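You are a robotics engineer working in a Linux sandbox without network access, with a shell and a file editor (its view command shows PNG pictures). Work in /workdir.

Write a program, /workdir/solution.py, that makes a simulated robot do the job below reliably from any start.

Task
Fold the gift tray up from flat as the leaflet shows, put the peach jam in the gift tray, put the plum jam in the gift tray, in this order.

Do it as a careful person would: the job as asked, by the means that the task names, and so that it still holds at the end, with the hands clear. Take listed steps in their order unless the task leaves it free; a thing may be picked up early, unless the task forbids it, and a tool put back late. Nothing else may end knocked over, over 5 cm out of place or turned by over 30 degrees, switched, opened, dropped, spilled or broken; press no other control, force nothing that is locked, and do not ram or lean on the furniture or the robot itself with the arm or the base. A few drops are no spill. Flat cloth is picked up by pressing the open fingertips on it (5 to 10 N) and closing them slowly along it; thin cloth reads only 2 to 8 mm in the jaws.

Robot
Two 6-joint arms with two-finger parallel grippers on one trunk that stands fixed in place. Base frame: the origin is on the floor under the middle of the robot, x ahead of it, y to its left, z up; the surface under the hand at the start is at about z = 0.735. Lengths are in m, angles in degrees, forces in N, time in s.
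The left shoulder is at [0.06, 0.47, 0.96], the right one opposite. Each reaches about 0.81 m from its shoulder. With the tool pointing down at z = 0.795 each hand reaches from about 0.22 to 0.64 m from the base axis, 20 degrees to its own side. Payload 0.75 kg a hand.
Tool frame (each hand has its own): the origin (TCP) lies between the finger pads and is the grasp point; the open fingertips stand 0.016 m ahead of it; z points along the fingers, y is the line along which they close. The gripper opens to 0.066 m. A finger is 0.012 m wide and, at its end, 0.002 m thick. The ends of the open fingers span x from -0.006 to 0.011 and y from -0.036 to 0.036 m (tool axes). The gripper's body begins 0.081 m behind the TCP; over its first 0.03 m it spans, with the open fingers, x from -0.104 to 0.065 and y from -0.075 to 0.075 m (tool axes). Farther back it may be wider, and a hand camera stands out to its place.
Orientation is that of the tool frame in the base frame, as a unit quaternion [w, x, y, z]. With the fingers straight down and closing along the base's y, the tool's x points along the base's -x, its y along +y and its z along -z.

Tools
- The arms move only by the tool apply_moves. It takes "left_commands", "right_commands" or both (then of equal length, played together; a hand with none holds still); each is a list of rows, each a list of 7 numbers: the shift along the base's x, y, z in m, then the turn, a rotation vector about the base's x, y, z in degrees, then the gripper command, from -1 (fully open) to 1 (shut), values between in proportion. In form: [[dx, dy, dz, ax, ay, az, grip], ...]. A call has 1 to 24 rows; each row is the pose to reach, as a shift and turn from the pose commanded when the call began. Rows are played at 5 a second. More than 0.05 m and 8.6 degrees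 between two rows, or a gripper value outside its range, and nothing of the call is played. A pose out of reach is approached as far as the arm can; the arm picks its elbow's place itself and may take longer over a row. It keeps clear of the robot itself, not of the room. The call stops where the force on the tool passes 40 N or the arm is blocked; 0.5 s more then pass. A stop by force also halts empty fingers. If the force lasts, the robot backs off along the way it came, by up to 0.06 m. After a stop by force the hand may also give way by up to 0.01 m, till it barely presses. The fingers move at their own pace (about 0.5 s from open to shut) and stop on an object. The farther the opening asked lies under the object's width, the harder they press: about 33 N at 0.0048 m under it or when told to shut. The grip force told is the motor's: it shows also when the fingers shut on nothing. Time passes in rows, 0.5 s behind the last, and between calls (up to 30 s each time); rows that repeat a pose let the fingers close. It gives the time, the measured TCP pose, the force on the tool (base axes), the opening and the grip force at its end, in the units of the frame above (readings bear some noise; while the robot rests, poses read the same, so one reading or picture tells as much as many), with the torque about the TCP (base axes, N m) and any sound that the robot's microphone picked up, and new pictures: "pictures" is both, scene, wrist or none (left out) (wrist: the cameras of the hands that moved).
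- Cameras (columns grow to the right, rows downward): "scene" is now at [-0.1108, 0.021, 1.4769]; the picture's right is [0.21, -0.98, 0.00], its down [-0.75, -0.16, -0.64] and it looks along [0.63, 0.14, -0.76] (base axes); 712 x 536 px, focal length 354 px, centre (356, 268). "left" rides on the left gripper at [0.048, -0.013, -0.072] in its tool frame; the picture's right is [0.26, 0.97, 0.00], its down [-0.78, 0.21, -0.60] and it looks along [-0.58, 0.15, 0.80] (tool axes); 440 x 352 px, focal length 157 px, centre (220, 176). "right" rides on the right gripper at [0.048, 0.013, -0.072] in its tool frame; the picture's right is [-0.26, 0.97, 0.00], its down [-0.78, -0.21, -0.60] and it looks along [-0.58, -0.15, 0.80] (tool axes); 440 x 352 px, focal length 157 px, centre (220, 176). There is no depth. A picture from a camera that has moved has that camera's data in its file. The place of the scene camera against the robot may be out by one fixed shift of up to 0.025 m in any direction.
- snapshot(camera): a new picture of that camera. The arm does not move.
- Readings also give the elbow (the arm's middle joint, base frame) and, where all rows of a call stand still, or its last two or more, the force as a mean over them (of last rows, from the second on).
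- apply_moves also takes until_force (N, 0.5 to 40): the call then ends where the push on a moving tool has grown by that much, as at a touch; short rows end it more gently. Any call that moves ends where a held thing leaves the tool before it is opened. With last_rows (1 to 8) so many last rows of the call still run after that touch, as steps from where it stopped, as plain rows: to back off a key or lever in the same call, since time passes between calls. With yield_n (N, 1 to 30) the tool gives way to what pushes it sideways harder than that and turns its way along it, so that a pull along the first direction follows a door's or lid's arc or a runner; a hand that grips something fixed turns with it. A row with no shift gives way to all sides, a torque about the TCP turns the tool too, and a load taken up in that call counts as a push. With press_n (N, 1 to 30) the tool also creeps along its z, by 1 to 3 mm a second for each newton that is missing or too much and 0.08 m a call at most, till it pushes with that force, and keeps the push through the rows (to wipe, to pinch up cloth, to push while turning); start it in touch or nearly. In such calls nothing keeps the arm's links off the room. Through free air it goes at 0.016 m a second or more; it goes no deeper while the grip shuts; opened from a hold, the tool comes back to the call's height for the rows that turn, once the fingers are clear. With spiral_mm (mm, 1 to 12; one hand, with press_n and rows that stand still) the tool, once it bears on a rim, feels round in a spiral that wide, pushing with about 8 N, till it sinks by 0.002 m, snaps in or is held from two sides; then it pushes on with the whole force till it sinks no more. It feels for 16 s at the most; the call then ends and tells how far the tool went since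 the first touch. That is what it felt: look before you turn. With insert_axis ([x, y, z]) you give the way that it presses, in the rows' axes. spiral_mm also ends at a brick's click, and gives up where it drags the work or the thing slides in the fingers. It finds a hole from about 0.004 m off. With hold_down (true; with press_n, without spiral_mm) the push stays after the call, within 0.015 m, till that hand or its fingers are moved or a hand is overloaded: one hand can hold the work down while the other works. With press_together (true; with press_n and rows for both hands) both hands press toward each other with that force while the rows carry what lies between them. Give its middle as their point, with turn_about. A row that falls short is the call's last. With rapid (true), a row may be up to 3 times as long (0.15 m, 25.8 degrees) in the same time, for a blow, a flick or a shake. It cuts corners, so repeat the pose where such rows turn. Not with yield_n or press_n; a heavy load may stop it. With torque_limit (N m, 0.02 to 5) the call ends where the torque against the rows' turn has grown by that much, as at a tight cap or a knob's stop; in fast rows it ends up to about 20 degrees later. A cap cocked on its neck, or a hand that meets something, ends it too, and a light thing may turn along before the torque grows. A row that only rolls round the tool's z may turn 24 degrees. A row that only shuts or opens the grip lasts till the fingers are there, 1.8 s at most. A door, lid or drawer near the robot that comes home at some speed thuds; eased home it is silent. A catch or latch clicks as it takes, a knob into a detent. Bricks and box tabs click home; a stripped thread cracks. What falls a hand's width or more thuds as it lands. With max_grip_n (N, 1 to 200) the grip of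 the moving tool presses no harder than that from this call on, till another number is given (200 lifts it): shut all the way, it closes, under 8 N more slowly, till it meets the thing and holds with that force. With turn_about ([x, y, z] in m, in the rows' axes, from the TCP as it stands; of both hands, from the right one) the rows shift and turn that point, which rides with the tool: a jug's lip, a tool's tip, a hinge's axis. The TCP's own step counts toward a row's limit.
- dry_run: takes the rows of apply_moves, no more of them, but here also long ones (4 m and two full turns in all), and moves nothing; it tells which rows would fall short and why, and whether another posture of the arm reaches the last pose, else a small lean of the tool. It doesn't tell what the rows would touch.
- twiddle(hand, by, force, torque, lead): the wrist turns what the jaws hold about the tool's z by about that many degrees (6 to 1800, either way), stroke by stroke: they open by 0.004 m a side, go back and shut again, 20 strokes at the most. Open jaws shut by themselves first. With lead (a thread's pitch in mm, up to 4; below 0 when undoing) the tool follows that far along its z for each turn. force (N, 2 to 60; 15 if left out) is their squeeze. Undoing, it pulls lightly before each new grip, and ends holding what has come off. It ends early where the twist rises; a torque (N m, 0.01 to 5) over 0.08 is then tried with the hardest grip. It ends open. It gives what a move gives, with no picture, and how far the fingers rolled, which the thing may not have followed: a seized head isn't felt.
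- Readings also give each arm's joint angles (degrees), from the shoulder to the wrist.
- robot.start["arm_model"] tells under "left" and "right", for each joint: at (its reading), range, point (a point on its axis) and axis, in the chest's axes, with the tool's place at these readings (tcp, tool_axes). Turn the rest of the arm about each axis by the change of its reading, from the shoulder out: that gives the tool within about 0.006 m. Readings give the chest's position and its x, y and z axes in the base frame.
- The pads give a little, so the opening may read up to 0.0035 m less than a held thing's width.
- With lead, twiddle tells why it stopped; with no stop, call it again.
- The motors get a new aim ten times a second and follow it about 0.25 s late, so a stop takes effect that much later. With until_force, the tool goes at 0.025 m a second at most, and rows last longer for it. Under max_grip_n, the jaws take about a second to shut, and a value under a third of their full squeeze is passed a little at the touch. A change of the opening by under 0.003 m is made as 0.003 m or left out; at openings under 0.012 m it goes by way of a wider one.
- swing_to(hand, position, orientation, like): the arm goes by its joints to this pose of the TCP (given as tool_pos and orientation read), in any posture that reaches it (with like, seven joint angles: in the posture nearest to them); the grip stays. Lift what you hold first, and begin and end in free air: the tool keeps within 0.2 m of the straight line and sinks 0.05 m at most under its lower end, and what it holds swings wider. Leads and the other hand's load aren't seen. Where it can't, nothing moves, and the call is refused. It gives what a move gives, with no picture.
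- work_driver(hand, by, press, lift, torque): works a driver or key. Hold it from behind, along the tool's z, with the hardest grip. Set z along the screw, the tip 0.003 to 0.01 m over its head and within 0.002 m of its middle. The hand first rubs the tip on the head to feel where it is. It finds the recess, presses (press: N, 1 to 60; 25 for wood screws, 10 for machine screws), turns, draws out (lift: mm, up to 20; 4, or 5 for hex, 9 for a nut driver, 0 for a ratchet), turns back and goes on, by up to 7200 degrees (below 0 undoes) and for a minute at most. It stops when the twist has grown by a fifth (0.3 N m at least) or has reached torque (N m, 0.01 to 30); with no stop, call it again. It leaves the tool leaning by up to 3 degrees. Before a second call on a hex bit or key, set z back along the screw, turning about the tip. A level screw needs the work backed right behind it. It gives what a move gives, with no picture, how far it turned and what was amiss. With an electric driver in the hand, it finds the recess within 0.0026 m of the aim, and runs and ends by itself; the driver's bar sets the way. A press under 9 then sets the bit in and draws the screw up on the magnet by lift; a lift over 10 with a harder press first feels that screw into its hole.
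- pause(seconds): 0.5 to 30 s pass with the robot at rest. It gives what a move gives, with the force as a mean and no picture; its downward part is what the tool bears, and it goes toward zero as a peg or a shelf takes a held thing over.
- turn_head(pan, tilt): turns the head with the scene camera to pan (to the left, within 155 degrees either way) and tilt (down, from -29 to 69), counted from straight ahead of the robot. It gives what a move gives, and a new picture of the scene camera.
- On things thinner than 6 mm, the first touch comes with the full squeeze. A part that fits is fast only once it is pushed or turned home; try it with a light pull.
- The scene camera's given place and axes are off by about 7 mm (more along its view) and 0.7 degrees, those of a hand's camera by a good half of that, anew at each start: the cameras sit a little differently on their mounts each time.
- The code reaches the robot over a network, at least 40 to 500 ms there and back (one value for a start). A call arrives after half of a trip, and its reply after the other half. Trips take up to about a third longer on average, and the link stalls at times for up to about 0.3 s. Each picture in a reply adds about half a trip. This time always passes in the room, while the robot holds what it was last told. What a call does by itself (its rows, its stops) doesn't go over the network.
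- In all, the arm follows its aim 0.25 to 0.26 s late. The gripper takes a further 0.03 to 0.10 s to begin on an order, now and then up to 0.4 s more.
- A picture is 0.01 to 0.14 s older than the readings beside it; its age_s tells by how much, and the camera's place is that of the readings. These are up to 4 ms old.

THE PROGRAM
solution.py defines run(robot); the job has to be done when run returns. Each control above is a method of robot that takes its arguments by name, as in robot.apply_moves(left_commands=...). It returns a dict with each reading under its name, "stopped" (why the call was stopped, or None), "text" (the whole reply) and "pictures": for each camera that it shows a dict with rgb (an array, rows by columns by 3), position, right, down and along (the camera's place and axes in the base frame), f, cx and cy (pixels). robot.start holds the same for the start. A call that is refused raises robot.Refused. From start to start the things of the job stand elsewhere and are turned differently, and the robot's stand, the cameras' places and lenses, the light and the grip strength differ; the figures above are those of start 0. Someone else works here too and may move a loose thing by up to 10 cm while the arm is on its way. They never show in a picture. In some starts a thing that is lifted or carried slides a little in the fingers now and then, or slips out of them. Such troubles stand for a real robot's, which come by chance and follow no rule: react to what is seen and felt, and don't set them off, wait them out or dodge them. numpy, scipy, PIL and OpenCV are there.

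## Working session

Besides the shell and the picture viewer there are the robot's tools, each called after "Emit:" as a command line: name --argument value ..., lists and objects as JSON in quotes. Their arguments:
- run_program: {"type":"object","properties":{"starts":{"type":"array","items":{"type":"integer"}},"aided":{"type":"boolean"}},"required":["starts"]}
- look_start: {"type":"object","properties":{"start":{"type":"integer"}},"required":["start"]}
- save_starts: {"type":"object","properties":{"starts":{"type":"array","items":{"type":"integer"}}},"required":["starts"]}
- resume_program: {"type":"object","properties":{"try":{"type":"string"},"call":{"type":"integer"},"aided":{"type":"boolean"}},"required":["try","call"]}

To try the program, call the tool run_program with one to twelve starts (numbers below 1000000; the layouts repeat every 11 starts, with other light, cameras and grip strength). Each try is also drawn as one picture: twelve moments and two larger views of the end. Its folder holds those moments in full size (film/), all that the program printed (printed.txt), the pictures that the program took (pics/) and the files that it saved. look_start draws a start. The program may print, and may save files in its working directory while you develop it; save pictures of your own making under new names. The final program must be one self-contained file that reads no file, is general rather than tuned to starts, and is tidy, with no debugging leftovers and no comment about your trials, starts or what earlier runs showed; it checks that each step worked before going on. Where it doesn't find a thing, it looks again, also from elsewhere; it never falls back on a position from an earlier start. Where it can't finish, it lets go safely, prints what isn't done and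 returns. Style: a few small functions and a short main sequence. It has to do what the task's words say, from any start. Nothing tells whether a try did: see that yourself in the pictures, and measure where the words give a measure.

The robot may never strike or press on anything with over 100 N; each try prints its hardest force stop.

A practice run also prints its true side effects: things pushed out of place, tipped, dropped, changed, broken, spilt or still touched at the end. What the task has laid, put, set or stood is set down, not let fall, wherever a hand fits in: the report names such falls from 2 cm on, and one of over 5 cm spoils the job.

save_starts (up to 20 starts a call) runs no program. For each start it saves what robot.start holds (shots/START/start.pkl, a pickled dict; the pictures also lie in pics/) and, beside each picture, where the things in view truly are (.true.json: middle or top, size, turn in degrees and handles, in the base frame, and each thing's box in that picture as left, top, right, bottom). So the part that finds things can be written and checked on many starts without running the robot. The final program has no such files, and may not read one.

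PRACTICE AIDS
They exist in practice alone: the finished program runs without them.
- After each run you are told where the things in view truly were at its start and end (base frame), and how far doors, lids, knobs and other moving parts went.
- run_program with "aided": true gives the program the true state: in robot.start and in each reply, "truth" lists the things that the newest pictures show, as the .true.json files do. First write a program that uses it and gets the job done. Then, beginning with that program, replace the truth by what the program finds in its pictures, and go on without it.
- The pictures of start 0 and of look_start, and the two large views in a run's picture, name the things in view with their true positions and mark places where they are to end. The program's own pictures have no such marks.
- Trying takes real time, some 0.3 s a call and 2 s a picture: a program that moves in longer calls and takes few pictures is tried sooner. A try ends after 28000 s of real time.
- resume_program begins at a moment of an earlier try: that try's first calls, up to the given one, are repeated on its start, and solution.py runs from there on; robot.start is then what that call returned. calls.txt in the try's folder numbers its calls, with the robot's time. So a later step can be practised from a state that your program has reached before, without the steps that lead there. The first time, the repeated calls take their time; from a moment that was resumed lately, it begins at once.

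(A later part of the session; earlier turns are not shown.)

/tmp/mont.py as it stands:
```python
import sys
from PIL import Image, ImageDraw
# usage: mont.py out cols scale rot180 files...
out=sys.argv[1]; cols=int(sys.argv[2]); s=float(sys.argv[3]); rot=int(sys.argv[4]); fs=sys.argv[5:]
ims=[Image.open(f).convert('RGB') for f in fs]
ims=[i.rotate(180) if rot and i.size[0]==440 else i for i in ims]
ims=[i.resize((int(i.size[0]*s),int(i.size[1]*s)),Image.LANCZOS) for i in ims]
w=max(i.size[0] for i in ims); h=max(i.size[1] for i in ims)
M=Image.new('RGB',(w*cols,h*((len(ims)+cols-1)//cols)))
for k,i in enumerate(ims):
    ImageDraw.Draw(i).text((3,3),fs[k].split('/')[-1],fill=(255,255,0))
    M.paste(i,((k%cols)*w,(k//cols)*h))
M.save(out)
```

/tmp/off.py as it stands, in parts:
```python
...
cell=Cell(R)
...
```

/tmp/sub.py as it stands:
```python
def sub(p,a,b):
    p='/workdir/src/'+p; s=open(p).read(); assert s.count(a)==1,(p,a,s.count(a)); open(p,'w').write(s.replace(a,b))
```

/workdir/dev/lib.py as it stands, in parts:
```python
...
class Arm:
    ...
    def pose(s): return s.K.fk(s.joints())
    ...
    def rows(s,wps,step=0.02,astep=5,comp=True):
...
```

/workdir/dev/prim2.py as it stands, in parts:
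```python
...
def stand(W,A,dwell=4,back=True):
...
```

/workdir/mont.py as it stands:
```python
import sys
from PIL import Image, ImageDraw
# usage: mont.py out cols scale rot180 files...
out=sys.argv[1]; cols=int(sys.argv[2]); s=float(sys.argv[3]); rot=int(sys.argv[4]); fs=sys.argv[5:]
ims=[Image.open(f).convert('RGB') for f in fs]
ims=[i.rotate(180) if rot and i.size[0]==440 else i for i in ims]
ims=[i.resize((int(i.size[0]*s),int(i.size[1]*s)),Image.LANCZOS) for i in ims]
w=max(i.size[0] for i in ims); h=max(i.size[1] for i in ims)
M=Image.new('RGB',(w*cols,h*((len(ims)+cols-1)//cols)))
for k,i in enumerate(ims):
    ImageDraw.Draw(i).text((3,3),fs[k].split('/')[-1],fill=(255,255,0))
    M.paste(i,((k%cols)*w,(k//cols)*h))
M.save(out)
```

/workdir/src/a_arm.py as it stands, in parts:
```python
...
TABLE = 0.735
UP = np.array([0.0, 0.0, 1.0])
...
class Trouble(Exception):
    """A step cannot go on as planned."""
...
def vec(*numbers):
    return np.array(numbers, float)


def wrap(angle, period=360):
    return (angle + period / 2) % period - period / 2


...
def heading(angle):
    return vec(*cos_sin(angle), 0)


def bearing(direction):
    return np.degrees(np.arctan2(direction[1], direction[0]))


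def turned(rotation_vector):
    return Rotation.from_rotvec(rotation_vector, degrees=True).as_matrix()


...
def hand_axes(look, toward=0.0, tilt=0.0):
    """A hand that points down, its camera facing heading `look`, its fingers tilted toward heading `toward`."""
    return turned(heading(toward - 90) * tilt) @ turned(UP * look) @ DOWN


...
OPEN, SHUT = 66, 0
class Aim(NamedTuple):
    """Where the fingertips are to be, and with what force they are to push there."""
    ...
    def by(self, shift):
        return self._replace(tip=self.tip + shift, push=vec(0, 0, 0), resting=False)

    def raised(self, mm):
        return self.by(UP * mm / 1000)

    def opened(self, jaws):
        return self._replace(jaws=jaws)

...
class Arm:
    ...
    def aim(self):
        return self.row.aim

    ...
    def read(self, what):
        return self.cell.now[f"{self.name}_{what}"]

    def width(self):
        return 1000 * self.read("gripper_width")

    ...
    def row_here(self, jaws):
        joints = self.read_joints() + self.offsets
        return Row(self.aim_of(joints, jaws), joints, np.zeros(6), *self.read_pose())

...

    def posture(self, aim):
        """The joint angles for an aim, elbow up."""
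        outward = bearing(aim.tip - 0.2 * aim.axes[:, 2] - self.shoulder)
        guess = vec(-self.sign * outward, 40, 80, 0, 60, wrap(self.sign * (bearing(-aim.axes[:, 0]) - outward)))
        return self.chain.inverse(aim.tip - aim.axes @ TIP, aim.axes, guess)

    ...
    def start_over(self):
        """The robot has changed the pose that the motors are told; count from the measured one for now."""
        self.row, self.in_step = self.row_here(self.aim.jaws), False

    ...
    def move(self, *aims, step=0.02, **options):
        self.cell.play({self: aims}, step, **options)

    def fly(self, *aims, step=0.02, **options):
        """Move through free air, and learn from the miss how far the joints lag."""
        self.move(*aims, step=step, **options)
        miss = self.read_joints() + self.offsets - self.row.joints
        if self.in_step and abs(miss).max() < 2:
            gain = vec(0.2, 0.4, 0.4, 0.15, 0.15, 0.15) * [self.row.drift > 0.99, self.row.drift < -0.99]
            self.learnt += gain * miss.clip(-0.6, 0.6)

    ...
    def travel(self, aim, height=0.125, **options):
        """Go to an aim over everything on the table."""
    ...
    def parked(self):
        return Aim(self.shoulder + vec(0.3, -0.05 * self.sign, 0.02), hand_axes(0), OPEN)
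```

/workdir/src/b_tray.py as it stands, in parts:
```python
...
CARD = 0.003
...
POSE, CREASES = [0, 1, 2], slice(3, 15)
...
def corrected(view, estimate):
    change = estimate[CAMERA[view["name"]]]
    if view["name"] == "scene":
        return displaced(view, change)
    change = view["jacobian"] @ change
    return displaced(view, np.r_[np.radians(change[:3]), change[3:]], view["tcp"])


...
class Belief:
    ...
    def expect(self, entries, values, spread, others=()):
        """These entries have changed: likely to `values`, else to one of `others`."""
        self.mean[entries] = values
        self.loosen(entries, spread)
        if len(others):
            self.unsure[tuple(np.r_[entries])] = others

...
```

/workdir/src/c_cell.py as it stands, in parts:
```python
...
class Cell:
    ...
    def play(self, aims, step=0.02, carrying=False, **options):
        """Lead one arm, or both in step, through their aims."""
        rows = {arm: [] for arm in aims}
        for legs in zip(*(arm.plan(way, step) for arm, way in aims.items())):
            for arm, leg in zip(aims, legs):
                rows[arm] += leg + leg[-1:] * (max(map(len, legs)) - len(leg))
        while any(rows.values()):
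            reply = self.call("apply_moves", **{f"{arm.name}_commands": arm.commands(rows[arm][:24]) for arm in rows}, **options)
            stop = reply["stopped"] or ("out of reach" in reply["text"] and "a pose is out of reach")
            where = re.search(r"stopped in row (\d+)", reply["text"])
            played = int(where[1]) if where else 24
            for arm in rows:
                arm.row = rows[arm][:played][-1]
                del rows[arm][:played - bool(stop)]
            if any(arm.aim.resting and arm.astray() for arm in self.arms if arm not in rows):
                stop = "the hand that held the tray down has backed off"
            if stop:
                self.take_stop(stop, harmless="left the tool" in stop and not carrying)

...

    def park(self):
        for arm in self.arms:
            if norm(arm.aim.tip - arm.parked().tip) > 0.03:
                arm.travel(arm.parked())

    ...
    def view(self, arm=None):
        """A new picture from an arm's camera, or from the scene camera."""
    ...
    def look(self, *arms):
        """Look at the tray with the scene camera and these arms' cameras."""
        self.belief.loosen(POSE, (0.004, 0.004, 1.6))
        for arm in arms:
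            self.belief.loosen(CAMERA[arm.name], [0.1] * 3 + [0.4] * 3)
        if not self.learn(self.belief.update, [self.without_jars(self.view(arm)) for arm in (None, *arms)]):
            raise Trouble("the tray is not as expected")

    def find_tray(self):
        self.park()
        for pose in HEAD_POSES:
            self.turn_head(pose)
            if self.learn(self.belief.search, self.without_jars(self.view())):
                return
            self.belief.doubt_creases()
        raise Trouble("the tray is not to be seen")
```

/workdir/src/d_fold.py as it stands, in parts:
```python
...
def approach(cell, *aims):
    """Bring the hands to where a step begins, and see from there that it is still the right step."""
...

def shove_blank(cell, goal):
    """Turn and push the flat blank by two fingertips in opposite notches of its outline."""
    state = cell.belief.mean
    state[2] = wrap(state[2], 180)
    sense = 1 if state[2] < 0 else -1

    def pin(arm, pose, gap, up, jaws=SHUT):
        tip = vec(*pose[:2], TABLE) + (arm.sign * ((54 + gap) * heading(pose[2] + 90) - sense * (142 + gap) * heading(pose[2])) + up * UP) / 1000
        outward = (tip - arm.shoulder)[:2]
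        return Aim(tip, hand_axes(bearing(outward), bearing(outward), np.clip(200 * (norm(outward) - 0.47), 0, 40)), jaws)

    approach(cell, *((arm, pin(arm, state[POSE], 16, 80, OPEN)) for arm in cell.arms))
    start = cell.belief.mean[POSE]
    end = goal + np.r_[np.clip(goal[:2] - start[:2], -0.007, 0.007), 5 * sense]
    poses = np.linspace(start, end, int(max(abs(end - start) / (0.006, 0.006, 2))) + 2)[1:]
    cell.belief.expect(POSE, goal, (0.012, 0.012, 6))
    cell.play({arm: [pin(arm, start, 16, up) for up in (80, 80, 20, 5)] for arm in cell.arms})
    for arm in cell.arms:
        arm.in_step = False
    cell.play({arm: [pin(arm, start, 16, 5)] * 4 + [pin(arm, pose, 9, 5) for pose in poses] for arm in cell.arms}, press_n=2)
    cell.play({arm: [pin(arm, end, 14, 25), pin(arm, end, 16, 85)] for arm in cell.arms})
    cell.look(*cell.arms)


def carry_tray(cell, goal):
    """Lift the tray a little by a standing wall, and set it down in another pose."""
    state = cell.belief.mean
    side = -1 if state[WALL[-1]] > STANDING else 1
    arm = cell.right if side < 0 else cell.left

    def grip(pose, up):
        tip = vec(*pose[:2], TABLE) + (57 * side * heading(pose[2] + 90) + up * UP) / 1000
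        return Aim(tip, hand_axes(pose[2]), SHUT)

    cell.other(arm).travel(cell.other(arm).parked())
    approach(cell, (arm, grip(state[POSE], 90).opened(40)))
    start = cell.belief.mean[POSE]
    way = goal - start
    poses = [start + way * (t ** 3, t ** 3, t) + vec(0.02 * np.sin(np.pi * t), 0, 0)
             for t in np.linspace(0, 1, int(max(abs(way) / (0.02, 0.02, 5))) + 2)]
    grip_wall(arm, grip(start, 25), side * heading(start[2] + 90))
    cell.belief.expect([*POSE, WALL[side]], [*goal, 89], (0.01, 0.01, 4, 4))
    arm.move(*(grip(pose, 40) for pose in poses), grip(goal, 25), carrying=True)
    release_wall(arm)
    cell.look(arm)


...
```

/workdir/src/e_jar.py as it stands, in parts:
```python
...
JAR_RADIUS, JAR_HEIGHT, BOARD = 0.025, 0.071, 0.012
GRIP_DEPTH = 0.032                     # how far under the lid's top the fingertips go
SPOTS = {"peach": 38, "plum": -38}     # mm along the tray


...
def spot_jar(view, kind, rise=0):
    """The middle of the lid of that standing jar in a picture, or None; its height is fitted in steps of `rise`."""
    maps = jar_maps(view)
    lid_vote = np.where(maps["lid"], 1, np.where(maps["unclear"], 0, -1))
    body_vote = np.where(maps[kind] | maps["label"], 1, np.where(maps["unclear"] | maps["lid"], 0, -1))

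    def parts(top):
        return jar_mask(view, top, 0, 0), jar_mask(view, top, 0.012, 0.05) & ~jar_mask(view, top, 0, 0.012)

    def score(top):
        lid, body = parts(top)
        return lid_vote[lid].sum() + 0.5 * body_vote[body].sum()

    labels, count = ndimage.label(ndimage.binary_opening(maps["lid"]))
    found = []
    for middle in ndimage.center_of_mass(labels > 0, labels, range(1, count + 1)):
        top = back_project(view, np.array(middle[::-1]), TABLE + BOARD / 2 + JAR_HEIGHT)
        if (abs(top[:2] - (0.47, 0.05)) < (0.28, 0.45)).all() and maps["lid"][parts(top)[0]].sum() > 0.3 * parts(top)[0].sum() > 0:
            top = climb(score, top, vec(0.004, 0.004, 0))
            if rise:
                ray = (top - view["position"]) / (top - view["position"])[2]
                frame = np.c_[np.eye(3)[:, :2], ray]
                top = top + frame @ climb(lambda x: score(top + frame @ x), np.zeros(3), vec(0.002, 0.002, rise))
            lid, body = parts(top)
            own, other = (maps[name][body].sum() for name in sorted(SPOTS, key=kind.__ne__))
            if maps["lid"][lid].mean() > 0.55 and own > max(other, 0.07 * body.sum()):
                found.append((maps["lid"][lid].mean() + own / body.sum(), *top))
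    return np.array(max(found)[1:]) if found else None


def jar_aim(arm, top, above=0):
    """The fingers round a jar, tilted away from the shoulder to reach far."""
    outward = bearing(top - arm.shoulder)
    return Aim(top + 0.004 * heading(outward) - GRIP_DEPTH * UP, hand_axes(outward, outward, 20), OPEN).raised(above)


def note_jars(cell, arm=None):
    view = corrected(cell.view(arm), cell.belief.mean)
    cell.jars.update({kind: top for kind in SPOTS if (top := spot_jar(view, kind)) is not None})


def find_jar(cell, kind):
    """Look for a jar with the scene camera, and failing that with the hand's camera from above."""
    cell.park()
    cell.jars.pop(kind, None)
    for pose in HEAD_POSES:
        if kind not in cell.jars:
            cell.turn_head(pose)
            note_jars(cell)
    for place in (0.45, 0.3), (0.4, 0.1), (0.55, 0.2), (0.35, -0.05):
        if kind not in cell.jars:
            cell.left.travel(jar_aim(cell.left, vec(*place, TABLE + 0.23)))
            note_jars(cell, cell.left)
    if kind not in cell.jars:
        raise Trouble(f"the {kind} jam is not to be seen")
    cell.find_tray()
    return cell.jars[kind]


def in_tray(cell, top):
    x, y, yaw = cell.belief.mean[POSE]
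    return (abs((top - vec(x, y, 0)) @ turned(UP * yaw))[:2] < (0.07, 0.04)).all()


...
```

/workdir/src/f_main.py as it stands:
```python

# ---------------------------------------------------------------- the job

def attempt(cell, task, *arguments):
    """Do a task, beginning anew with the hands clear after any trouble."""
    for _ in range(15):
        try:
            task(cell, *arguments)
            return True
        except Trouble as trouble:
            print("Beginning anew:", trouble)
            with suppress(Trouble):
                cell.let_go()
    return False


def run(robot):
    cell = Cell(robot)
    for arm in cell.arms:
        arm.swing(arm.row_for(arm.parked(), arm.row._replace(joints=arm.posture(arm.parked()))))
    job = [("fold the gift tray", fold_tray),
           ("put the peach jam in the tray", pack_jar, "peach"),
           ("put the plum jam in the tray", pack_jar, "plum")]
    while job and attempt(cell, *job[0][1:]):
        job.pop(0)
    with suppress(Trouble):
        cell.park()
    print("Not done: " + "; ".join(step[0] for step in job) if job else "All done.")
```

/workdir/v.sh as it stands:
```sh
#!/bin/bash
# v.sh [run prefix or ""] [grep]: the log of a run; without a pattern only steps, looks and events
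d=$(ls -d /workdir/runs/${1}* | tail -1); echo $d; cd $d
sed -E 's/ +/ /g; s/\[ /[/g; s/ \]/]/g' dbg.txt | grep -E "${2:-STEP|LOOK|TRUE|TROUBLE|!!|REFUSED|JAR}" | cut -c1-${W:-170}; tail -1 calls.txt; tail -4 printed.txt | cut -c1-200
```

```bash
cd /workdir; cat > /tmp/p.py <<'EOF'
exec(open('/tmp/sub.py').read())
sub('a_arm.py','''    def posture(self, aim):
''','''    def distance(self, point):
        return norm((point - self.shoulder)[:2])

    def posture(self, aim):
''')
sub('c_cell.py','''                arm.row = rows[arm][:played][-1]
''','''                arm.row, arm.in_step = rows[arm][:played][-1], arm.in_step and "press_n" not in options
''')
s=open('/workdir/src/d_fold.py').read()
a=s.index('def shove_blank'); b=s.index('def carry_tray')
s=s[:a]+'''def shove_blank(cell, goal):
    """Turn and push the flat blank by two fingertips in opposite notches of its outline, or by the one in reach."""
    state = cell.belief.mean
    state[2] = wrap(state[2], 180)
    sense = 1 if state[2] < 0 else -1

    def pin(arm, pose, gap, up, jaws=SHUT):
        notch = (54 + gap) * heading(pose[2] + 90) - sense * (142 + gap) * heading(pose[2])
        tip = vec(*pose[:2], TABLE) + (arm.sign * notch + up * UP) / 1000
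        outward, tilt = bearing(tip - arm.shoulder), np.interp(arm.distance(tip), (0.47, 0.67), (0, 40))
        return Aim(tip, hand_axes(outward, outward, tilt), jaws)

    arms = [arm for arm in cell.arms if arm.distance(pin(arm, state[POSE], 16, 0).tip) < 0.715]
    cell.park(*(arm for arm in cell.arms if arm not in arms))
    approach(cell, *((arm, pin(arm, state[POSE], 16, 80, OPEN)) for arm in arms))
    start = cell.belief.mean[POSE]
    end = goal + np.r_[np.clip(goal[:2] - start[:2], -0.007, 0.007), 5 * sense]
    poses = np.linspace(start, end, int(max(abs(end - start) / (0.006, 0.006, 2))) + 2)[1:]
    cell.belief.expect(POSE, goal, (0.012, 0.012, 6))
    cell.play({arm: [pin(arm, start, 16, up) for up in (80, 80, 20, 5)] for arm in arms})
    cell.play({arm: [pin(arm, start, 16, 5)] * 4 + [pin(arm, pose, 9, 5) for pose in poses] for arm in arms}, press_n=2)
    cell.play({arm: [pin(arm, end, 14, 25), pin(arm, end, 16, 85)] for arm in arms})
    cell.look(*arms)


'''+s[b:]
open('/workdir/src/d_fold.py','w').write(s)
sub('d_fold.py','cell.other(arm).travel(cell.other(arm).parked())','cell.park(cell.other(arm))')
sub('c_cell.py','''    def park(self):
        for arm in self.arms:
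''','''    def park(self, *arms):
        for arm in arms:
''')
sub('c_cell.py','        self.park()\n','        self.park(*self.arms)\n')
sub('f_main.py','cell.park()','cell.park(*cell.arms)')
s=open('/workdir/src/e_jar.py').read()
s=s.replace('    cell.park()\n','    cell.park(*cell.arms)\n')
a=s.index('def jar_aim'); b=s.index('def note_jars')
s=s[:a]+'''def jar_aim(arm, top, tilt, above=0, jaws=OPEN):
    """The fingers round a jar, tilted away from the shoulder to reach far."""
    outward = bearing(top - arm.shoulder)
    return Aim(top + 0.004 * heading(outward) - GRIP_DEPTH * UP, hand_axes(outward, outward, tilt), jaws).raised(above)


'''+s[b:]
s=s.replace('jar_aim(cell.left, vec(*place, TABLE + 0.23))','jar_aim(cell.left, vec(*place, TABLE + 0.23), 20)')
a=s.index('def in_tray')
s=s[:a]+'''def on_tray(cell, top):
    """How far along and across the tray a jar stands, in mm."""
    x, y, yaw = cell.belief.mean[POSE]
    return 1000 * ((top - vec(x, y, 0)) @ turned(UP * yaw))[:2]


def in_tray(cell, top):
    return (abs(on_tray(cell, top)) < (70, 40)).all()


def free_spot(cell, kind):
    """Where a jar's top is to be: at the tray's far end from the hand, or else clear of the jar that is in it."""
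    x, y, yaw = cell.belief.mean[POSE]
    along = 38
    for other, top in cell.jars.items():
        if other != kind and in_tray(cell, top):
            taken = on_tray(cell, top)[0]
            along = np.copysign(np.clip(66 - abs(taken), 38, 56), -taken)
    return vec(x, y, TABLE + CARD + JAR_HEIGHT) + along / 1000 * heading(yaw)


def holds_jar(arm):
    return arm.aim.jaws == SHUT and arm.width() > 35


def pick_jar(cell, kind, top):
    """Look at a jar from close by and grip it; the result is the hand's tilt."""
    arm = cell.left
    for _ in range(4):
        tilt = np.interp(max(arm.distance(top), arm.distance(free_spot(cell, kind))), (0.63, 0.72), (20, 42))
        arm.travel(jar_aim(arm, top, tilt, 65).by(-0.02 * heading(bearing(top - arm.shoulder))))
        before, top = top, spot_jar(corrected(cell.view(arm), cell.belief.mean), kind, 0.004)
        if top is None:
            raise Trouble(f"the {kind} jam is gone")
        if norm(top - before) < 0.015:
            break
    arm.fly(jar_aim(arm, top, tilt, 50), jar_aim(arm, top, tilt))
    arm.move(*[arm.aim.opened(SHUT)] * 3, max_grip_n=200)
    if not holds_jar(arm):
        raise Trouble(f"the {kind} jam was missed")
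    return tilt


def set_down(arm, aim):
    """Lower the held jar straight down till it bears, and let go of it if that is where it should stand."""
    arm.move(aim.raised(80), carrying=True)
    arm.move(*[arm.aim] * 40, press_n=3, insert_axis=[0, 0, -1], carrying=True)
    if arm.row_here(SHUT).aim.tip[2] > aim.tip[2] + 0.035:
        arm.start_over()
        raise Trouble("something is in the jar's way")
    free = arm.aim.opened(64)
    arm.move(*[free] * 3)
    arm.move(free.raised(20), free.raised(70))


def put_back(arm, grip):
    """Set a jar that is still in the hand down where it was taken from."""
    for _ in range(3):
        if holds_jar(arm):
            with suppress(Trouble):
                arm.travel(grip.raised(80), height=0.135, carrying=True)
                set_down(arm, grip)


def pack_jar(cell, kind):
    arm = cell.left
    top = find_jar(cell, kind)
    if in_tray(cell, top):
        return
    if arm.distance(free_spot(cell, kind)) > 0.67:
        carry_tray(cell, PACKING_POSE)
        cell.park(cell.right)
    tilt, grip = pick_jar(cell, kind, top), arm.aim
    try:
        arm.travel(jar_aim(arm, free_spot(cell, kind), tilt, 80, SHUT), height=0.135, carrying=True)
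        cell.jars[kind] = arm.aim.tip + GRIP_DEPTH * UP
        cell.look(arm)
        set_down(arm, jar_aim(arm, free_spot(cell, kind), tilt, 0, SHUT))
    finally:
        put_back(arm, grip)
    if not in_tray(cell, find_jar(cell, kind)):
        raise Trouble(f"the {kind} jam is not in the tray")
'''
s=s.replace('''SPOTS = {"peach": 38, "plum": -38}     # mm along the tray
''','''JAMS = "peach", "plum"
PACKING_POSE = 0.35, -0.03, -90
''').replace('sorted(SPOTS,','sorted(JAMS,').replace('for kind in SPOTS','for kind in JAMS')
open('/workdir/src/e_jar.py','w').write(s)
EOF
python3 /tmp/p.py; grep -n SPOTS src/*; ./b.sh; python3 - <<'EOF'
exec(open('/tmp/off.py').read())
for p in [(.42,-.012,-66),(.464,-.081,-64),(.418,-.121,35),(.482,-.06,-79),(.496,-.041,-59),(.441,-.145,56),(.468,-.049,-54),(.42,-.04,-18),(.451,-.083,-83),(.451,-.143,-86),(.462,-.069,-54)]:
    sense=1 if p[2]<0 else -1
    print([round(a.distance(vec(*p[:2],0)+a.sign*(70*heading(p[2]+90)-sense*158*heading(p[2]))/1000),3) for a in cell.arms],end=' ')
EOF
```

```text
[np.float64(0.474), np.float64(0.46)] [np.float64(0.549), np.float64(0.464)] [np.float64(0.63), np.float64(0.336)] [np.float64(0.586), np.float64(0.453)] [np.float64(0.536), np.float64(0.525)] [np.float64(0.606), np.float64(0.383)] [np.float64(0.511), np.float64(0.511)] [np.float64(0.457), np.float64(0.581)] [np.float64(0.587), np.float64(0.407)] [np.float64(0.637), np.float64(0.371)] [np.float64(0.52), np.float64(0.496)] 
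```

Emit:
run_program --starts '[5115,20316,377001,640217,901234,48]' --aided false

```text
start 5115: the program ran to its end; ended at 603 s after 284 calls; force stops 0; side effects: none; picture: runs/092_start5115/film.png
truly, at the start (base frame, m): gift tray middle [0.42, -0.012, 0.736], turned -66.0 degrees; peach jam middle [0.559, 0.241, 0.782], turned 71.0 degrees; gift tray inside top [0.423, -0.01, 0.738], turned -66.0 degrees; plum jam middle [0.461, 0.292, 0.782], turned 51.0 degrees; gift tray front wall middle [0.344, -0.047, 0.736], turned to -0.0 degrees (shut 90.0, open 0.0); gift tray right front ear middle [0.393, -0.15, 0.736], turned to -0.0 degrees (shut 90.0, open 0.0); small jam board middle [0.51, 0.267, 0.741], turned 63.0 degrees; gift tray right outer wall middle [0.469, -0.121, 0.736], turned to 0.0 degrees (shut 90.0, open 0.0); gift tray left front ear middle [0.298, 0.058, 0.736], turned to -0.0 degrees (shut 90.0, open 0.0); gift tray right wall top middle [0.482, -0.148, 0.736], turned to -0.0 degrees (shut 90.0, open 0.0); gift tray left outer wall middle [0.37, 0.097, 0.736], turned to 0.0 degrees (shut 90.0, open 0.0); gift tray back wall middle [0.495, 0.022, 0.736], turned to -0.0 degrees (shut 90.0, open 0.0); gift tray right inner wall middle [0.494, -0.175, 0.736], turned to -0.0 degrees (shut 90.0, open 0.0); gift tray left inner wall middle [0.345, 0.151, 0.736], turned to -0.0 degrees (shut 90.0, open 0.0); gift tray right back ear middle [0.542, -0.083, 0.736], turned to -0.0 degrees (shut 90.0, open 0.0); gift tray left wall top middle [0.358, 0.124, 0.736], turned to -0.0 degrees (shut 90.0, open 0.0)
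truly, at the end (base frame, m): gift tray middle [0.345, -0.044, 0.736], turned -89.0 degrees; peach jam middle [0.346, -0.08, 0.773], turned 33.0 degrees; gift tray inside top [0.349, -0.043, 0.738], turned -89.0 degrees; plum jam middle [0.343, -0.006, 0.773], turned 14.0 degrees; small jam board middle [0.51, 0.267, 0.741], turned 63.0 degrees; gift tray right wall top middle [0.346, -0.134, 0.79], turned to 87.7 degrees (shut 90.0, open 0.0); gift tray right outer wall middle [0.346, -0.137, 0.763], turned to 89.5 degrees (shut 90.0, open 0.0); gift tray right inner wall middle [0.346, -0.13, 0.764], turned to 91.5 degrees (shut 90.0, open 0.0); gift tray right front ear middle [0.314, -0.134, 0.762], turned to 89.5 degrees (shut 90.0, open 0.0); gift tray left wall top middle [0.343, 0.047, 0.79], turned to 87.9 degrees (shut 90.0, open 0.0); gift tray left outer wall middle [0.343, 0.05, 0.763], turned to 89.5 degrees (shut 90.0, open 0.0); gift tray back wall middle [0.401, -0.043, 0.763], turned to 89.4 degrees (shut 90.0, open 0.0); gift tray front wall middle [0.288, -0.044, 0.763], turned to 90.2 degrees (shut 90.0, open 0.0); gift tray left inner wall middle [0.343, 0.043, 0.764], turned to 91.3 degrees (shut 90.0, open 0.0)
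truly, parts that move: gift tray front wall turns from 90 (shut) to 0 (open) degrees: -0 at the start, -0 to 157.7 on the way, 90.2 at the end; gift tray right front ear turns from 90 (shut) to 0 (open) degrees: -0 at the start, -68.1 to 136.1 on the way, 89.5 at the end; gift tray right outer wall turns from 90 (shut) to 0 (open) degrees: 0 at the start, 0 to 90.5 on the way, 89.5 at the end; gift tray left front ear turns from 90 (shut) to 0 (open) degrees: -0 at the start, -68.1 to 138.1 on the way, 89.5 at the end; gift tray right wall top turns from 90 (shut) to 0 (open) degrees: -0 at the start, -0.2 to 99.3 on the way, 87.7 at the end; gift tray left outer wall turns from 90 (shut) to 0 (open) degrees: 0 at the start, 0 to 90.5 on the way, 89.5 at the end; gift tray back wall turns from 90 (shut) to 0 (open) degrees: -0 at the start, -0 to 159 on the way, 89.4 at the end; gift tray right inner wall turns from 90 (shut) to 0 (open) degrees: -0 at the start, -0 to 106.4 on the way, 91.5 at the end
All done.

start 20316: the program ran to its end; ended at 528 s after 284 calls; force stops 0; side effects: none; picture: runs/092_start20316/film.png
truly, at the start (base frame, m): gift tray middle [0.462, -0.069, 0.736], turned -54.0 degrees; peach jam middle [0.392, 0.224, 0.782], turned -37.0 degrees; gift tray inside top [0.465, -0.067, 0.738], turned -54.0 degrees; plum jam middle [0.469, 0.303, 0.782], turned -57.0 degrees; gift tray left inner wall middle [0.357, 0.076, 0.736], turned to -0.0 degrees (shut 90.0, open 0.0); gift tray left wall top middle [0.374, 0.052, 0.736], turned to -0.0 degrees (shut 90.0, open 0.0); small jam board middle [0.431, 0.263, 0.741], turned -45.0 degrees; gift tray left front ear middle [0.328, -0.024, 0.736], turned to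 -0.0 degrees (shut 90.0, open 0.0); gift tray left outer wall middle [0.391, 0.028, 0.736], turned to 0.0 degrees (shut 90.0, open 0.0); gift tray left back ear middle [0.461, 0.072, 0.736], turned to 0.0 degrees (shut 90.0, open 0.0); gift tray front wall middle [0.395, -0.118, 0.736], turned to -0.0 degrees (shut 90.0, open 0.0); gift tray right front ear middle [0.463, -0.21, 0.736], turned to -0.0 degrees (shut 90.0, open 0.0); gift tray back wall middle [0.529, -0.02, 0.736], turned to -0.0 degrees (shut 90.0, open 0.0); gift tray right outer wall middle [0.532, -0.166, 0.736], turned to 0.0 degrees (shut 90.0, open 0.0); gift tray right wall top middle [0.55, -0.19, 0.736], turned to -0.0 degrees (shut 90.0, open 0.0)
truly, at the end (base frame, m): gift tray middle [0.349, -0.049, 0.736], turned -90.0 degrees; peach jam middle [0.351, -0.091, 0.773], turned -62.0 degrees; gift tray inside top [0.353, -0.049, 0.738], turned -90.0 degrees; plum jam middle [0.351, -0.012, 0.773], turned -89.0 degrees; small jam board middle [0.431, 0.263, 0.741], turned -44.0 degrees; gift tray right wall top middle [0.349, -0.14, 0.79], turned to 88.3 degrees (shut 90.0, open 0.0); gift tray right outer wall middle [0.349, -0.143, 0.763], turned to 89.5 degrees (shut 90.0, open 0.0); gift tray right inner wall middle [0.349, -0.136, 0.764], turned to 90.9 degrees (shut 90.0, open 0.0); gift tray right front ear middle [0.317, -0.14, 0.762], turned to 89.5 degrees (shut 90.0, open 0.0); gift tray left wall top middle [0.348, 0.041, 0.79], turned to 87.9 degrees (shut 90.0, open 0.0); gift tray left outer wall middle [0.348, 0.044, 0.763], turned to 89.5 degrees (shut 90.0, open 0.0); gift tray back wall middle [0.405, -0.049, 0.763], turned to 89.4 degrees (shut 90.0, open 0.0);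 gift tray front wall middle [0.292, -0.05, 0.763], turned to 90.1 degrees (shut 90.0, open 0.0); gift tray left inner wall middle [0.348, 0.037, 0.764], turned to 91.3 degrees (shut 90.0, open 0.0)
truly, parts that move: gift tray left inner wall turns from 90 (shut) to 0 (open) degrees: -0 at the start, -0 to 109.4 on the way, 91.3 at the end; gift tray left wall top turns from 90 (shut) to 0 (open) degrees: -0 at the start, -0.1 to 99.1 on the way, 87.9 at the end; gift tray left front ear turns from 90 (shut) to 0 (open) degrees: -0 at the start, -52.7 to 140.8 on the way, 89.5 at the end; gift tray left outer wall turns from 90 (shut) to 0 (open) degrees: 0 at the start, 0 to 90.5 on the way, 89.5 at the end; gift tray left back ear turns from 90 (shut) to 0 (open) degrees: 0 at the start, -71.6 to 144.7 on the way, 89.5 at the end; gift tray front wall turns from 90 (shut) to 0 (open) degrees: -0 at the start, -0 to 153.1 on the way, 90.1 at the end; gift tray right front ear turns from 90 (shut) to 0 (open) degrees: -0 at the start, -52.7 to 134.1 on the way, 89.5 at the end; gift tray back wall turns from 90 (shut) to 0 (open) degrees: -0 at the start, -0 to 158.7 on the way, 89.4 at the end
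All done.

start 377001: the program ran to its end; ended at 636 s after 315 calls; force stops 0; side effects: none; picture: runs/092_start377001/film.png
truly, at the start (base frame, m): gift tray middle [0.451, -0.143, 0.736], turned -86.0 degrees; peach jam middle [0.42, 0.232, 0.782], turned -79.0 degrees; gift tray inside top [0.455, -0.143, 0.738], turned -86.0 degrees; plum jam middle [0.529, 0.239, 0.782], turned -99.0 degrees; gift tray left front ear middle [0.363, -0.034, 0.736], turned to -0.0 degrees (shut 90.0, open 0.0); gift tray front wall middle [0.368, -0.148, 0.736], turned to -0.0 degrees (shut 90.0, open 0.0); gift tray left outer wall middle [0.444, -0.023, 0.736], turned to 0.0 degrees (shut 90.0, open 0.0); gift tray left wall top middle [0.442, 0.006, 0.736], turned to -0.0 degrees (shut 90.0, open 0.0); gift tray right front ear middle [0.377, -0.263, 0.736], turned to -0.0 degrees (shut 90.0, open 0.0); gift tray left inner wall middle [0.44, 0.036, 0.736], turned to -0.0 degrees (shut 90.0, open 0.0); gift tray right outer wall middle [0.459, -0.263, 0.736], turned to 0.0 degrees (shut 90.0, open 0.0); gift tray left back ear middle [0.526, -0.024, 0.736], turned to 0.0 degrees (shut 90.0, open 0.0); gift tray back wall middle [0.534, -0.138, 0.736], turned to -0.0 degrees (shut 90.0, open 0.0); gift tray right wall top middle [0.46, -0.293, 0.736], turned to -0.0 degrees (shut 90.0, open 0.0); gift tray right inner wall middle [0.462, -0.322, 0.736], turned to -0.0 degrees (shut 90.0, open 0.0)
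truly, at the end (base frame, m): gift tray middle [0.349, -0.05, 0.736], turned -92.0 degrees; peach jam middle [0.346, -0.085, 0.773], turned -109.0 degrees; gift tray inside top [0.353, -0.051, 0.738], turned -92.0 degrees; plum jam middle [0.346, -0.006, 0.773], turned -131.0 degrees; small jam board middle [0.475, 0.235, 0.741], turned -87.0 degrees; gift tray right wall top middle [0.346, -0.141, 0.79], turned to 86.9 degrees (shut 90.0, open 0.0); gift tray right outer wall middle [0.346, -0.144, 0.763], turned to 89.5 degrees (shut 90.0, open 0.0); gift tray right inner wall middle [0.346, -0.137, 0.764], turned to 92.3 degrees (shut 90.0, open 0.0); gift tray right front ear middle [0.314, -0.139, 0.762], turned to 89.5 degrees (shut 90.0, open 0.0); gift tray left wall top middle [0.352, 0.04, 0.79], turned to 86.3 degrees (shut 90.0, open 0.0); gift tray left outer wall middle [0.353, 0.043, 0.763], turned to 89.5 degrees (shut 90.0, open 0.0); gift tray back wall middle [0.406, -0.053, 0.763], turned to 89.4 degrees (shut 90.0, open 0.0); gift tray left inner wall middle [0.352, 0.036, 0.764], turned to 93.0 degrees (shut 90.0, open 0.0)
truly, parts that move: gift tray left front ear turns from 90 (shut) to 0 (open) degrees: -0 at the start, -63.5 to 136.3 on the way, 89.5 at the end; gift tray front wall turns from 90 (shut) to 0 (open) degrees: -0 at the start, -0 to 156.3 on the way, 89.8 at the end; gift tray left outer wall turns from 90 (shut) to 0 (open) degrees: 0 at the start, -0.1 to 90.5 on the way, 89.5 at the end; gift tray left wall top turns from 90 (shut) to 0 (open) degrees: -0 at the start, -0 to 99.3 on the way, 86.3 at the end; gift tray right front ear turns from 90 (shut) to 0 (open) degrees: -0 at the start, -63.5 to 135.6 on the way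, 89.5 at the end; gift tray left inner wall turns from 90 (shut) to 0 (open) degrees: -0 at the start, -0 to 109.9 on the way, 93 at the end; gift tray right outer wall turns from 90 (shut) to 0 (open) degrees: 0 at the start, 0 to 90.5 on the way, 89.5 at the end; gift tray left back ear turns from 90 (shut) to 0 (open) degrees: 0 at the start, -69.1 to 147 on the way, 89.5 at the end
Beginning anew: the plum jam is gone
Beginning anew: the plum jam is gone
All done.

start 640217: the program ran to its end; ended at 613 s after 284 calls; force stops 0; side effects: none; picture: runs/092_start640217/film.png
truly, at the start (base frame, m): gift tray middle [0.468, -0.049, 0.736], turned 126.0 degrees; peach jam middle [0.601, 0.229, 0.782], turned 91.0 degrees; gift tray inside top [0.465, -0.052, 0.738], turned 126.0 degrees; plum jam middle [0.492, 0.242, 0.782], turned 71.0 degrees; gift tray right inner wall middle [0.362, 0.095, 0.736], turned to -0.0 degrees (shut 90.0, open 0.0); gift tray right wall top middle [0.379, 0.071, 0.736], turned to -0.0 degrees (shut 90.0, open 0.0); gift tray right front ear middle [0.466, 0.091, 0.736], turned to -0.0 degrees (shut 90.0, open 0.0); small jam board middle [0.546, 0.236, 0.741], turned 83.0 degrees; gift tray right back ear middle [0.334, -0.006, 0.736], turned to -0.0 degrees (shut 90.0, open 0.0); gift tray right outer wall middle [0.397, 0.047, 0.736], turned to 0.0 degrees (shut 90.0, open 0.0); gift tray back wall middle [0.401, -0.099, 0.736], turned to -0.0 degrees (shut 90.0, open 0.0); gift tray left back ear middle [0.47, -0.19, 0.736], turned to 0.0 degrees (shut 90.0, open 0.0); gift tray front wall middle [0.535, 0.0, 0.736], turned to -0.0 degrees (shut 90.0, open 0.0); gift tray left outer wall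 middle [0.539, -0.146, 0.736], turned to 0.0 degrees (shut 90.0, open 0.0); gift tray left wall top middle [0.557, -0.17, 0.736], turned to -0.0 degrees (shut 90.0, open 0.0)
truly, at the end (base frame, m): gift tray middle [0.35, -0.055, 0.736], turned 90.0 degrees; peach jam middle [0.352, -0.095, 0.773], turned 53.0 degrees; gift tray inside top [0.346, -0.055, 0.738], turned 90.0 degrees; plum jam middle [0.347, -0.015, 0.773], turned 39.0 degrees; gift tray left wall top middle [0.35, -0.145, 0.79], turned to 87.9 degrees (shut 90.0, open 0.0); small jam board middle [0.546, 0.236, 0.741], turned 83.0 degrees; gift tray left outer wall middle [0.35, -0.148, 0.763], turned to 89.5 degrees (shut 90.0, open 0.0); gift tray left inner wall middle [0.35, -0.141, 0.764], turned to 91.3 degrees (shut 90.0, open 0.0); gift tray left back ear middle [0.318, -0.145, 0.761], turned to 89.5 degrees (shut 90.0, open 0.0); gift tray right wall top middle [0.351, 0.035, 0.79], turned to 86.0 degrees (shut 90.0, open 0.0); gift tray right outer wall middle [0.351, 0.039, 0.763], turned to 89.5 degrees (shut 90.0, open 0.0); gift tray front wall middle [0.407, -0.055, 0.763], turned to 89.4 degrees (shut 90.0, open 0.0); gift tray right inner wall middle [0.351, 0.032, 0.764], turned to 93.3 degrees (shut 90.0, open 0.0); gift tray back wall middle [0.294, -0.055, 0.763], turned to 90.4 degrees (shut 90.0, open 0.0)
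truly, parts that move: gift tray right inner wall turns from 90 (shut) to 0 (open) degrees: -0 at the start, -0 to 108.6 on the way, 93.3 at the end; gift tray right wall top turns from 90 (shut) to 0 (open) degrees: -0 at the start, -0.1 to 99.3 on the way, 86 at the end; gift tray right front ear turns from 90 (shut) to 0 (open) degrees: -0 at the start, -69.5 to 144.2 on the way, 89.5 at the end; gift tray right back ear turns from 90 (shut) to 0 (open) degrees: -0 at the start, -56.8 to 142.2 on the way, 89.5 at the end; gift tray right outer wall turns from 90 (shut) to 0 (open) degrees: 0 at the start, 0 to 90.5 on the way, 89.5 at the end; gift tray back wall turns from 90 (shut) to 0 (open) degrees: -0 at the start, -0 to 154.2 on the way, 90.4 at the end; gift tray left back ear turns from 90 (shut) to 0 (open) degrees: 0 at the start, -56.8 to 135.3 on the way, 89.5 at the end; gift tray front wall turns from 90 (shut) to 0 (open) degrees: -0 at the start, -0 to 158.1 on the way, 89.4 at the end
All done.

start 901234: the program ran to its end; ended at 649 s after 308 calls; force stops 1, the hardest at 40 N; side effects: none; picture: runs/092_start901234/film.png
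truly, at the start (base frame, m): gift tray middle [0.496, -0.041, 0.736], turned -59.0 degrees; peach jam middle [0.385, 0.29, 0.782], turned -121.0 degrees; gift tray inside top [0.5, -0.039, 0.738], turned -59.0 degrees; plum jam middle [0.47, 0.22, 0.782], turned -141.0 degrees; gift tray front wall middle [0.425, -0.084, 0.736], turned to -0.0 degrees (shut 90.0, open 0.0); gift tray right front ear middle [0.485, -0.181, 0.736], turned to -0.0 degrees (shut 90.0, open 0.0); gift tray left front ear middle [0.367, 0.015, 0.736], turned to -0.0 degrees (shut 90.0, open 0.0); gift tray right outer wall middle [0.558, -0.144, 0.736], turned to 0.0 degrees (shut 90.0, open 0.0); gift tray left outer wall middle [0.435, 0.062, 0.736], turned to 0.0 degrees (shut 90.0, open 0.0); gift tray right wall top middle [0.573, -0.17, 0.736], turned to -0.0 degrees (shut 90.0, open 0.0); gift tray left wall top middle [0.419, 0.087, 0.736], turned to -0.0 degrees (shut 90.0, open 0.0); gift tray back wall middle [0.568, 0.002, 0.736], turned to -0.0 degrees (shut 90.0, open 0.0); small jam board middle [0.428, 0.255, 0.741], turned -129.0 degrees; gift tray right inner wall middle [0.589, -0.195, 0.736], turned to -0.0 degrees (shut 90.0, open 0.0); gift tray left inner wall middle [0.404, 0.113, 0.736], turned to -0.0 degrees (shut 90.0, open 0.0); gift tray right back ear middle [0.625, -0.097, 0.736], turned to -0.0 degrees (shut 90.0, open 0.0)
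truly, at the end (base frame, m): gift tray middle [0.344, -0.043, 0.736], turned -90.0 degrees; peach jam middle [0.346, -0.087, 0.773], turned -154.0 degrees; gift tray inside top [0.348, -0.043, 0.738], turned -90.0 degrees; plum jam middle [0.347, -0.007, 0.773], turned -169.0 degrees; small jam board middle [0.428, 0.255, 0.741], turned -129.0 degrees; gift tray right wall top middle [0.343, -0.133, 0.79], turned to 88.4 degrees (shut 90.0, open 0.0); gift tray right outer wall middle [0.343, -0.136, 0.763], turned to 89.5 degrees (shut 90.0, open 0.0); gift tray right inner wall middle [0.343, -0.129, 0.764], turned to 90.8 degrees (shut 90.0, open 0.0); gift tray right front ear middle [0.312, -0.133, 0.762], turned to 89.5 degrees (shut 90.0, open 0.0); gift tray left wall top middle [0.344, 0.047, 0.79], turned to 87.7 degrees (shut 90.0, open 0.0); gift tray left outer wall middle [0.344, 0.051, 0.763], turned to 89.5 degrees (shut 90.0, open 0.0); gift tray left inner wall middle [0.344, 0.044, 0.764], turned to 91.5 degrees (shut 90.0, open 0.0); gift tray back wall middle [0.4, -0.043, 0.763], turned to 89.4 degrees (shut 90.0, open 0.0); gift tray front wall middle [0.287, -0.043, 0.763], turned to 90.1 degrees (shut 90.0, open 0.0)
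truly, parts that move: gift tray front wall turns from 90 (shut) to 0 (open) degrees: -0 at the start, -0 to 158.6 on the way, 90.1 at the end; gift tray right front ear turns from 90 (shut) to 0 (open) degrees: -0 at the start, -71 to 136.6 on the way, 89.5 at the end; gift tray left front ear turns from 90 (shut) to 0 (open) degrees: -0 at the start, -71 to 139.8 on the way, 89.5 at the end; gift tray right outer wall turns from 90 (shut) to 0 (open) degrees: 0 at the start, 0 to 90.5 on the way, 89.5 at the end; gift tray left outer wall turns from 90 (shut) to 0 (open) degrees: 0 at the start, 0 to 90.5 on the way, 89.5 at the end; gift tray right wall top turns from 90 (shut) to 0 (open) degrees: -0 at the start, -0 to 98.8 on the way, 88.4 at the end; gift tray left wall top turns from 90 (shut) to 0 (open) degrees: -0 at the start, -0 to 99.2 on the way, 87.7 at the end; gift tray back wall turns from 90 (shut) to 0 (open) degrees: -0 at the start, -0 to 153.1 on the way, 89.4 at the end
Beginning anew: stopped in row 4 (left hand): the force on the tool passed its limit at 40 N (the readings are from after the stop); the commanded pose is now the measured one
All done.

start 48: the program ran to its end; ended at 627 s after 283 calls; force stops 0; side effects: none; picture: runs/092_start48/film.png
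truly, at the start (base frame, m): gift tray middle [0.496, -0.041, 0.736], turned -59.0 degrees; peach jam middle [0.385, 0.29, 0.782], turned -121.0 degrees; gift tray inside top [0.5, -0.039, 0.738], turned -59.0 degrees; plum jam middle [0.47, 0.22, 0.782], turned -141.0 degrees; small jam board middle [0.428, 0.255, 0.741], turned -129.0 degrees; gift tray left inner wall middle [0.404, 0.113, 0.736], turned to -0.0 degrees (shut 90.0, open 0.0); gift tray left front ear middle [0.367, 0.015, 0.736], turned to -0.0 degrees (shut 90.0, open 0.0); gift tray left wall top middle [0.419, 0.087, 0.736], turned to -0.0 degrees (shut 90.0, open 0.0); gift tray front wall middle [0.425, -0.084, 0.736], turned to -0.0 degrees (shut 90.0, open 0.0); gift tray left back ear middle [0.508, 0.099, 0.736], turned to 0.0 degrees (shut 90.0, open 0.0); gift tray left outer wall middle [0.435, 0.062, 0.736], turned to 0.0 degrees (shut 90.0, open 0.0); gift tray right front ear middle [0.485, -0.181, 0.736], turned to -0.0 degrees (shut 90.0, open 0.0); gift tray right outer wall middle [0.558, -0.144, 0.736], turned to 0.0 degrees (shut 90.0, open 0.0); gift tray back wall middle [0.568, 0.002, 0.736], turned to -0.0 degrees (shut 90.0, open 0.0); gift tray right wall top middle [0.573, -0.17, 0.736], turned to -0.0 degrees (shut 90.0, open 0.0)
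truly, at the end (base frame, m): gift tray middle [0.338, -0.046, 0.736], turned -90.0 degrees; peach jam middle [0.342, -0.084, 0.773], turned -155.0 degrees; gift tray inside top [0.342, -0.046, 0.738], turned -90.0 degrees; plum jam middle [0.34, -0.007, 0.773], turned -170.0 degrees; small jam board middle [0.428, 0.255, 0.741], turned -129.0 degrees; gift tray right wall top middle [0.338, -0.136, 0.79], turned to 87.8 degrees (shut 90.0, open 0.0); gift tray right outer wall middle [0.338, -0.139, 0.763], turned to 89.5 degrees (shut 90.0, open 0.0); gift tray right inner wall middle [0.338, -0.132, 0.764], turned to 91.4 degrees (shut 90.0, open 0.0); gift tray right front ear middle [0.306, -0.136, 0.762], turned to 89.5 degrees (shut 90.0, open 0.0); gift tray left wall top middle [0.339, 0.045, 0.789], turned to 89.0 degrees (shut 90.0, open 0.0); gift tray left outer wall middle [0.339, 0.048, 0.763], turned to 89.5 degrees (shut 90.0, open 0.0); gift tray back wall middle [0.395, -0.046, 0.763], turned to 89.4 degrees (shut 90.0, open 0.0); gift tray left inner wall middle [0.339, 0.041, 0.764], turned to 90.2 degrees (shut 90.0, open 0.0); gift tray front wall middle [0.282, -0.045, 0.763], turned to 90.2 degrees (shut 90.0, open 0.0)
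truly, parts that move: gift tray left inner wall turns from 90 (shut) to 0 (open) degrees: -0 at the start, -0 to 108.1 on the way, 90.2 at the end; gift tray left front ear turns from 90 (shut) to 0 (open) degrees: -0 at the start, -67.9 to 137.7 on the way, 89.5 at the end; gift tray left wall top turns from 90 (shut) to 0 (open) degrees: -0 at the start, -0.1 to 99 on the way, 89 at the end; gift tray front wall turns from 90 (shut) to 0 (open) degrees: -0 at the start, -0 to 157.6 on the way, 90.2 at the end; gift tray left back ear turns from 90 (shut) to 0 (open) degrees: 0 at the start, -52 to 144.7 on the way, 89.5 at the end; gift tray left outer wall turns from 90 (shut) to 0 (open) degrees: 0 at the start, 0 to 90.5 on the way, 89.5 at the end; gift tray right front ear turns from 90 (shut) to 0 (open) degrees: -0 at the start, -67.9 to 135.5 on the way, 89.5 at the end; gift tray right outer wall turns from 90 (shut) to 0 (open) degrees: 0 at the start, 0 to 90.5 on the way, 89.5 at the end
All done.
```

```bash
cd /workdir; W=120 ./v.sh 092_start377001 "JAR|TROUBLE"; ls runs/092_start377001/j*left.png; python3 mont.py /tmp/v/a.png 2 1.2 0 runs/092_start377001/j*left.png
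```

```text
/workdir/runs/092_start377001
 JAR #260 peach scene [419 234 812] true None tilt None
 JAR #260 plum scene [531 245 812] true None tilt None
 JAR #263 peach left [424 231 811] true None tilt None
 JAR #277 peach scene [349 -85 812] true None tilt None
 JAR #277 plum scene [533 249 812] true None tilt None
 JAR #279 peach scene [349 -85 812] true None tilt None
 JAR #279 plum scene [531 248 812] true None tilt None
 JAR #282 plum left None true None tilt None
TROUBLE #282 pack_jar the plum jam is gone
 JAR #285 peach scene [349 -85 812] true None tilt None
 JAR #285 plum scene [530 245 812] true None tilt None
 JAR #288 plum left [544 241 793] true None tilt None
 JAR #290 plum left None true None tilt None
TROUBLE #290 pack_jar the plum jam is gone
 JAR #293 peach scene [349 -85 812] true None tilt None
 JAR #293 plum scene [532 245 812] true None tilt None
 JAR #296 plum left [553 238 777] true None tilt None
 JAR #298 plum left [531 240 812] true None tilt None
 JAR #300 plum left [539 241 800] true None tilt None
 JAR #314 peach scene [348 -83 812] true None tilt None
 JAR #314 plum scene [345 -2 812] true None tilt None
315 636.2 s snapshot
Beginning anew: the plum jam is gone
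Beginning anew: the plum jam is gone
All done.
runs/092_start377001/j263_left.png
runs/092_start377001/j282_left.png
runs/092_start377001/j288_left.png
runs/092_start377001/j290_left.png
runs/092_start377001/j296_left.png
runs/092_start377001/j298_left.png
runs/092_start377001/j300_left.png
```

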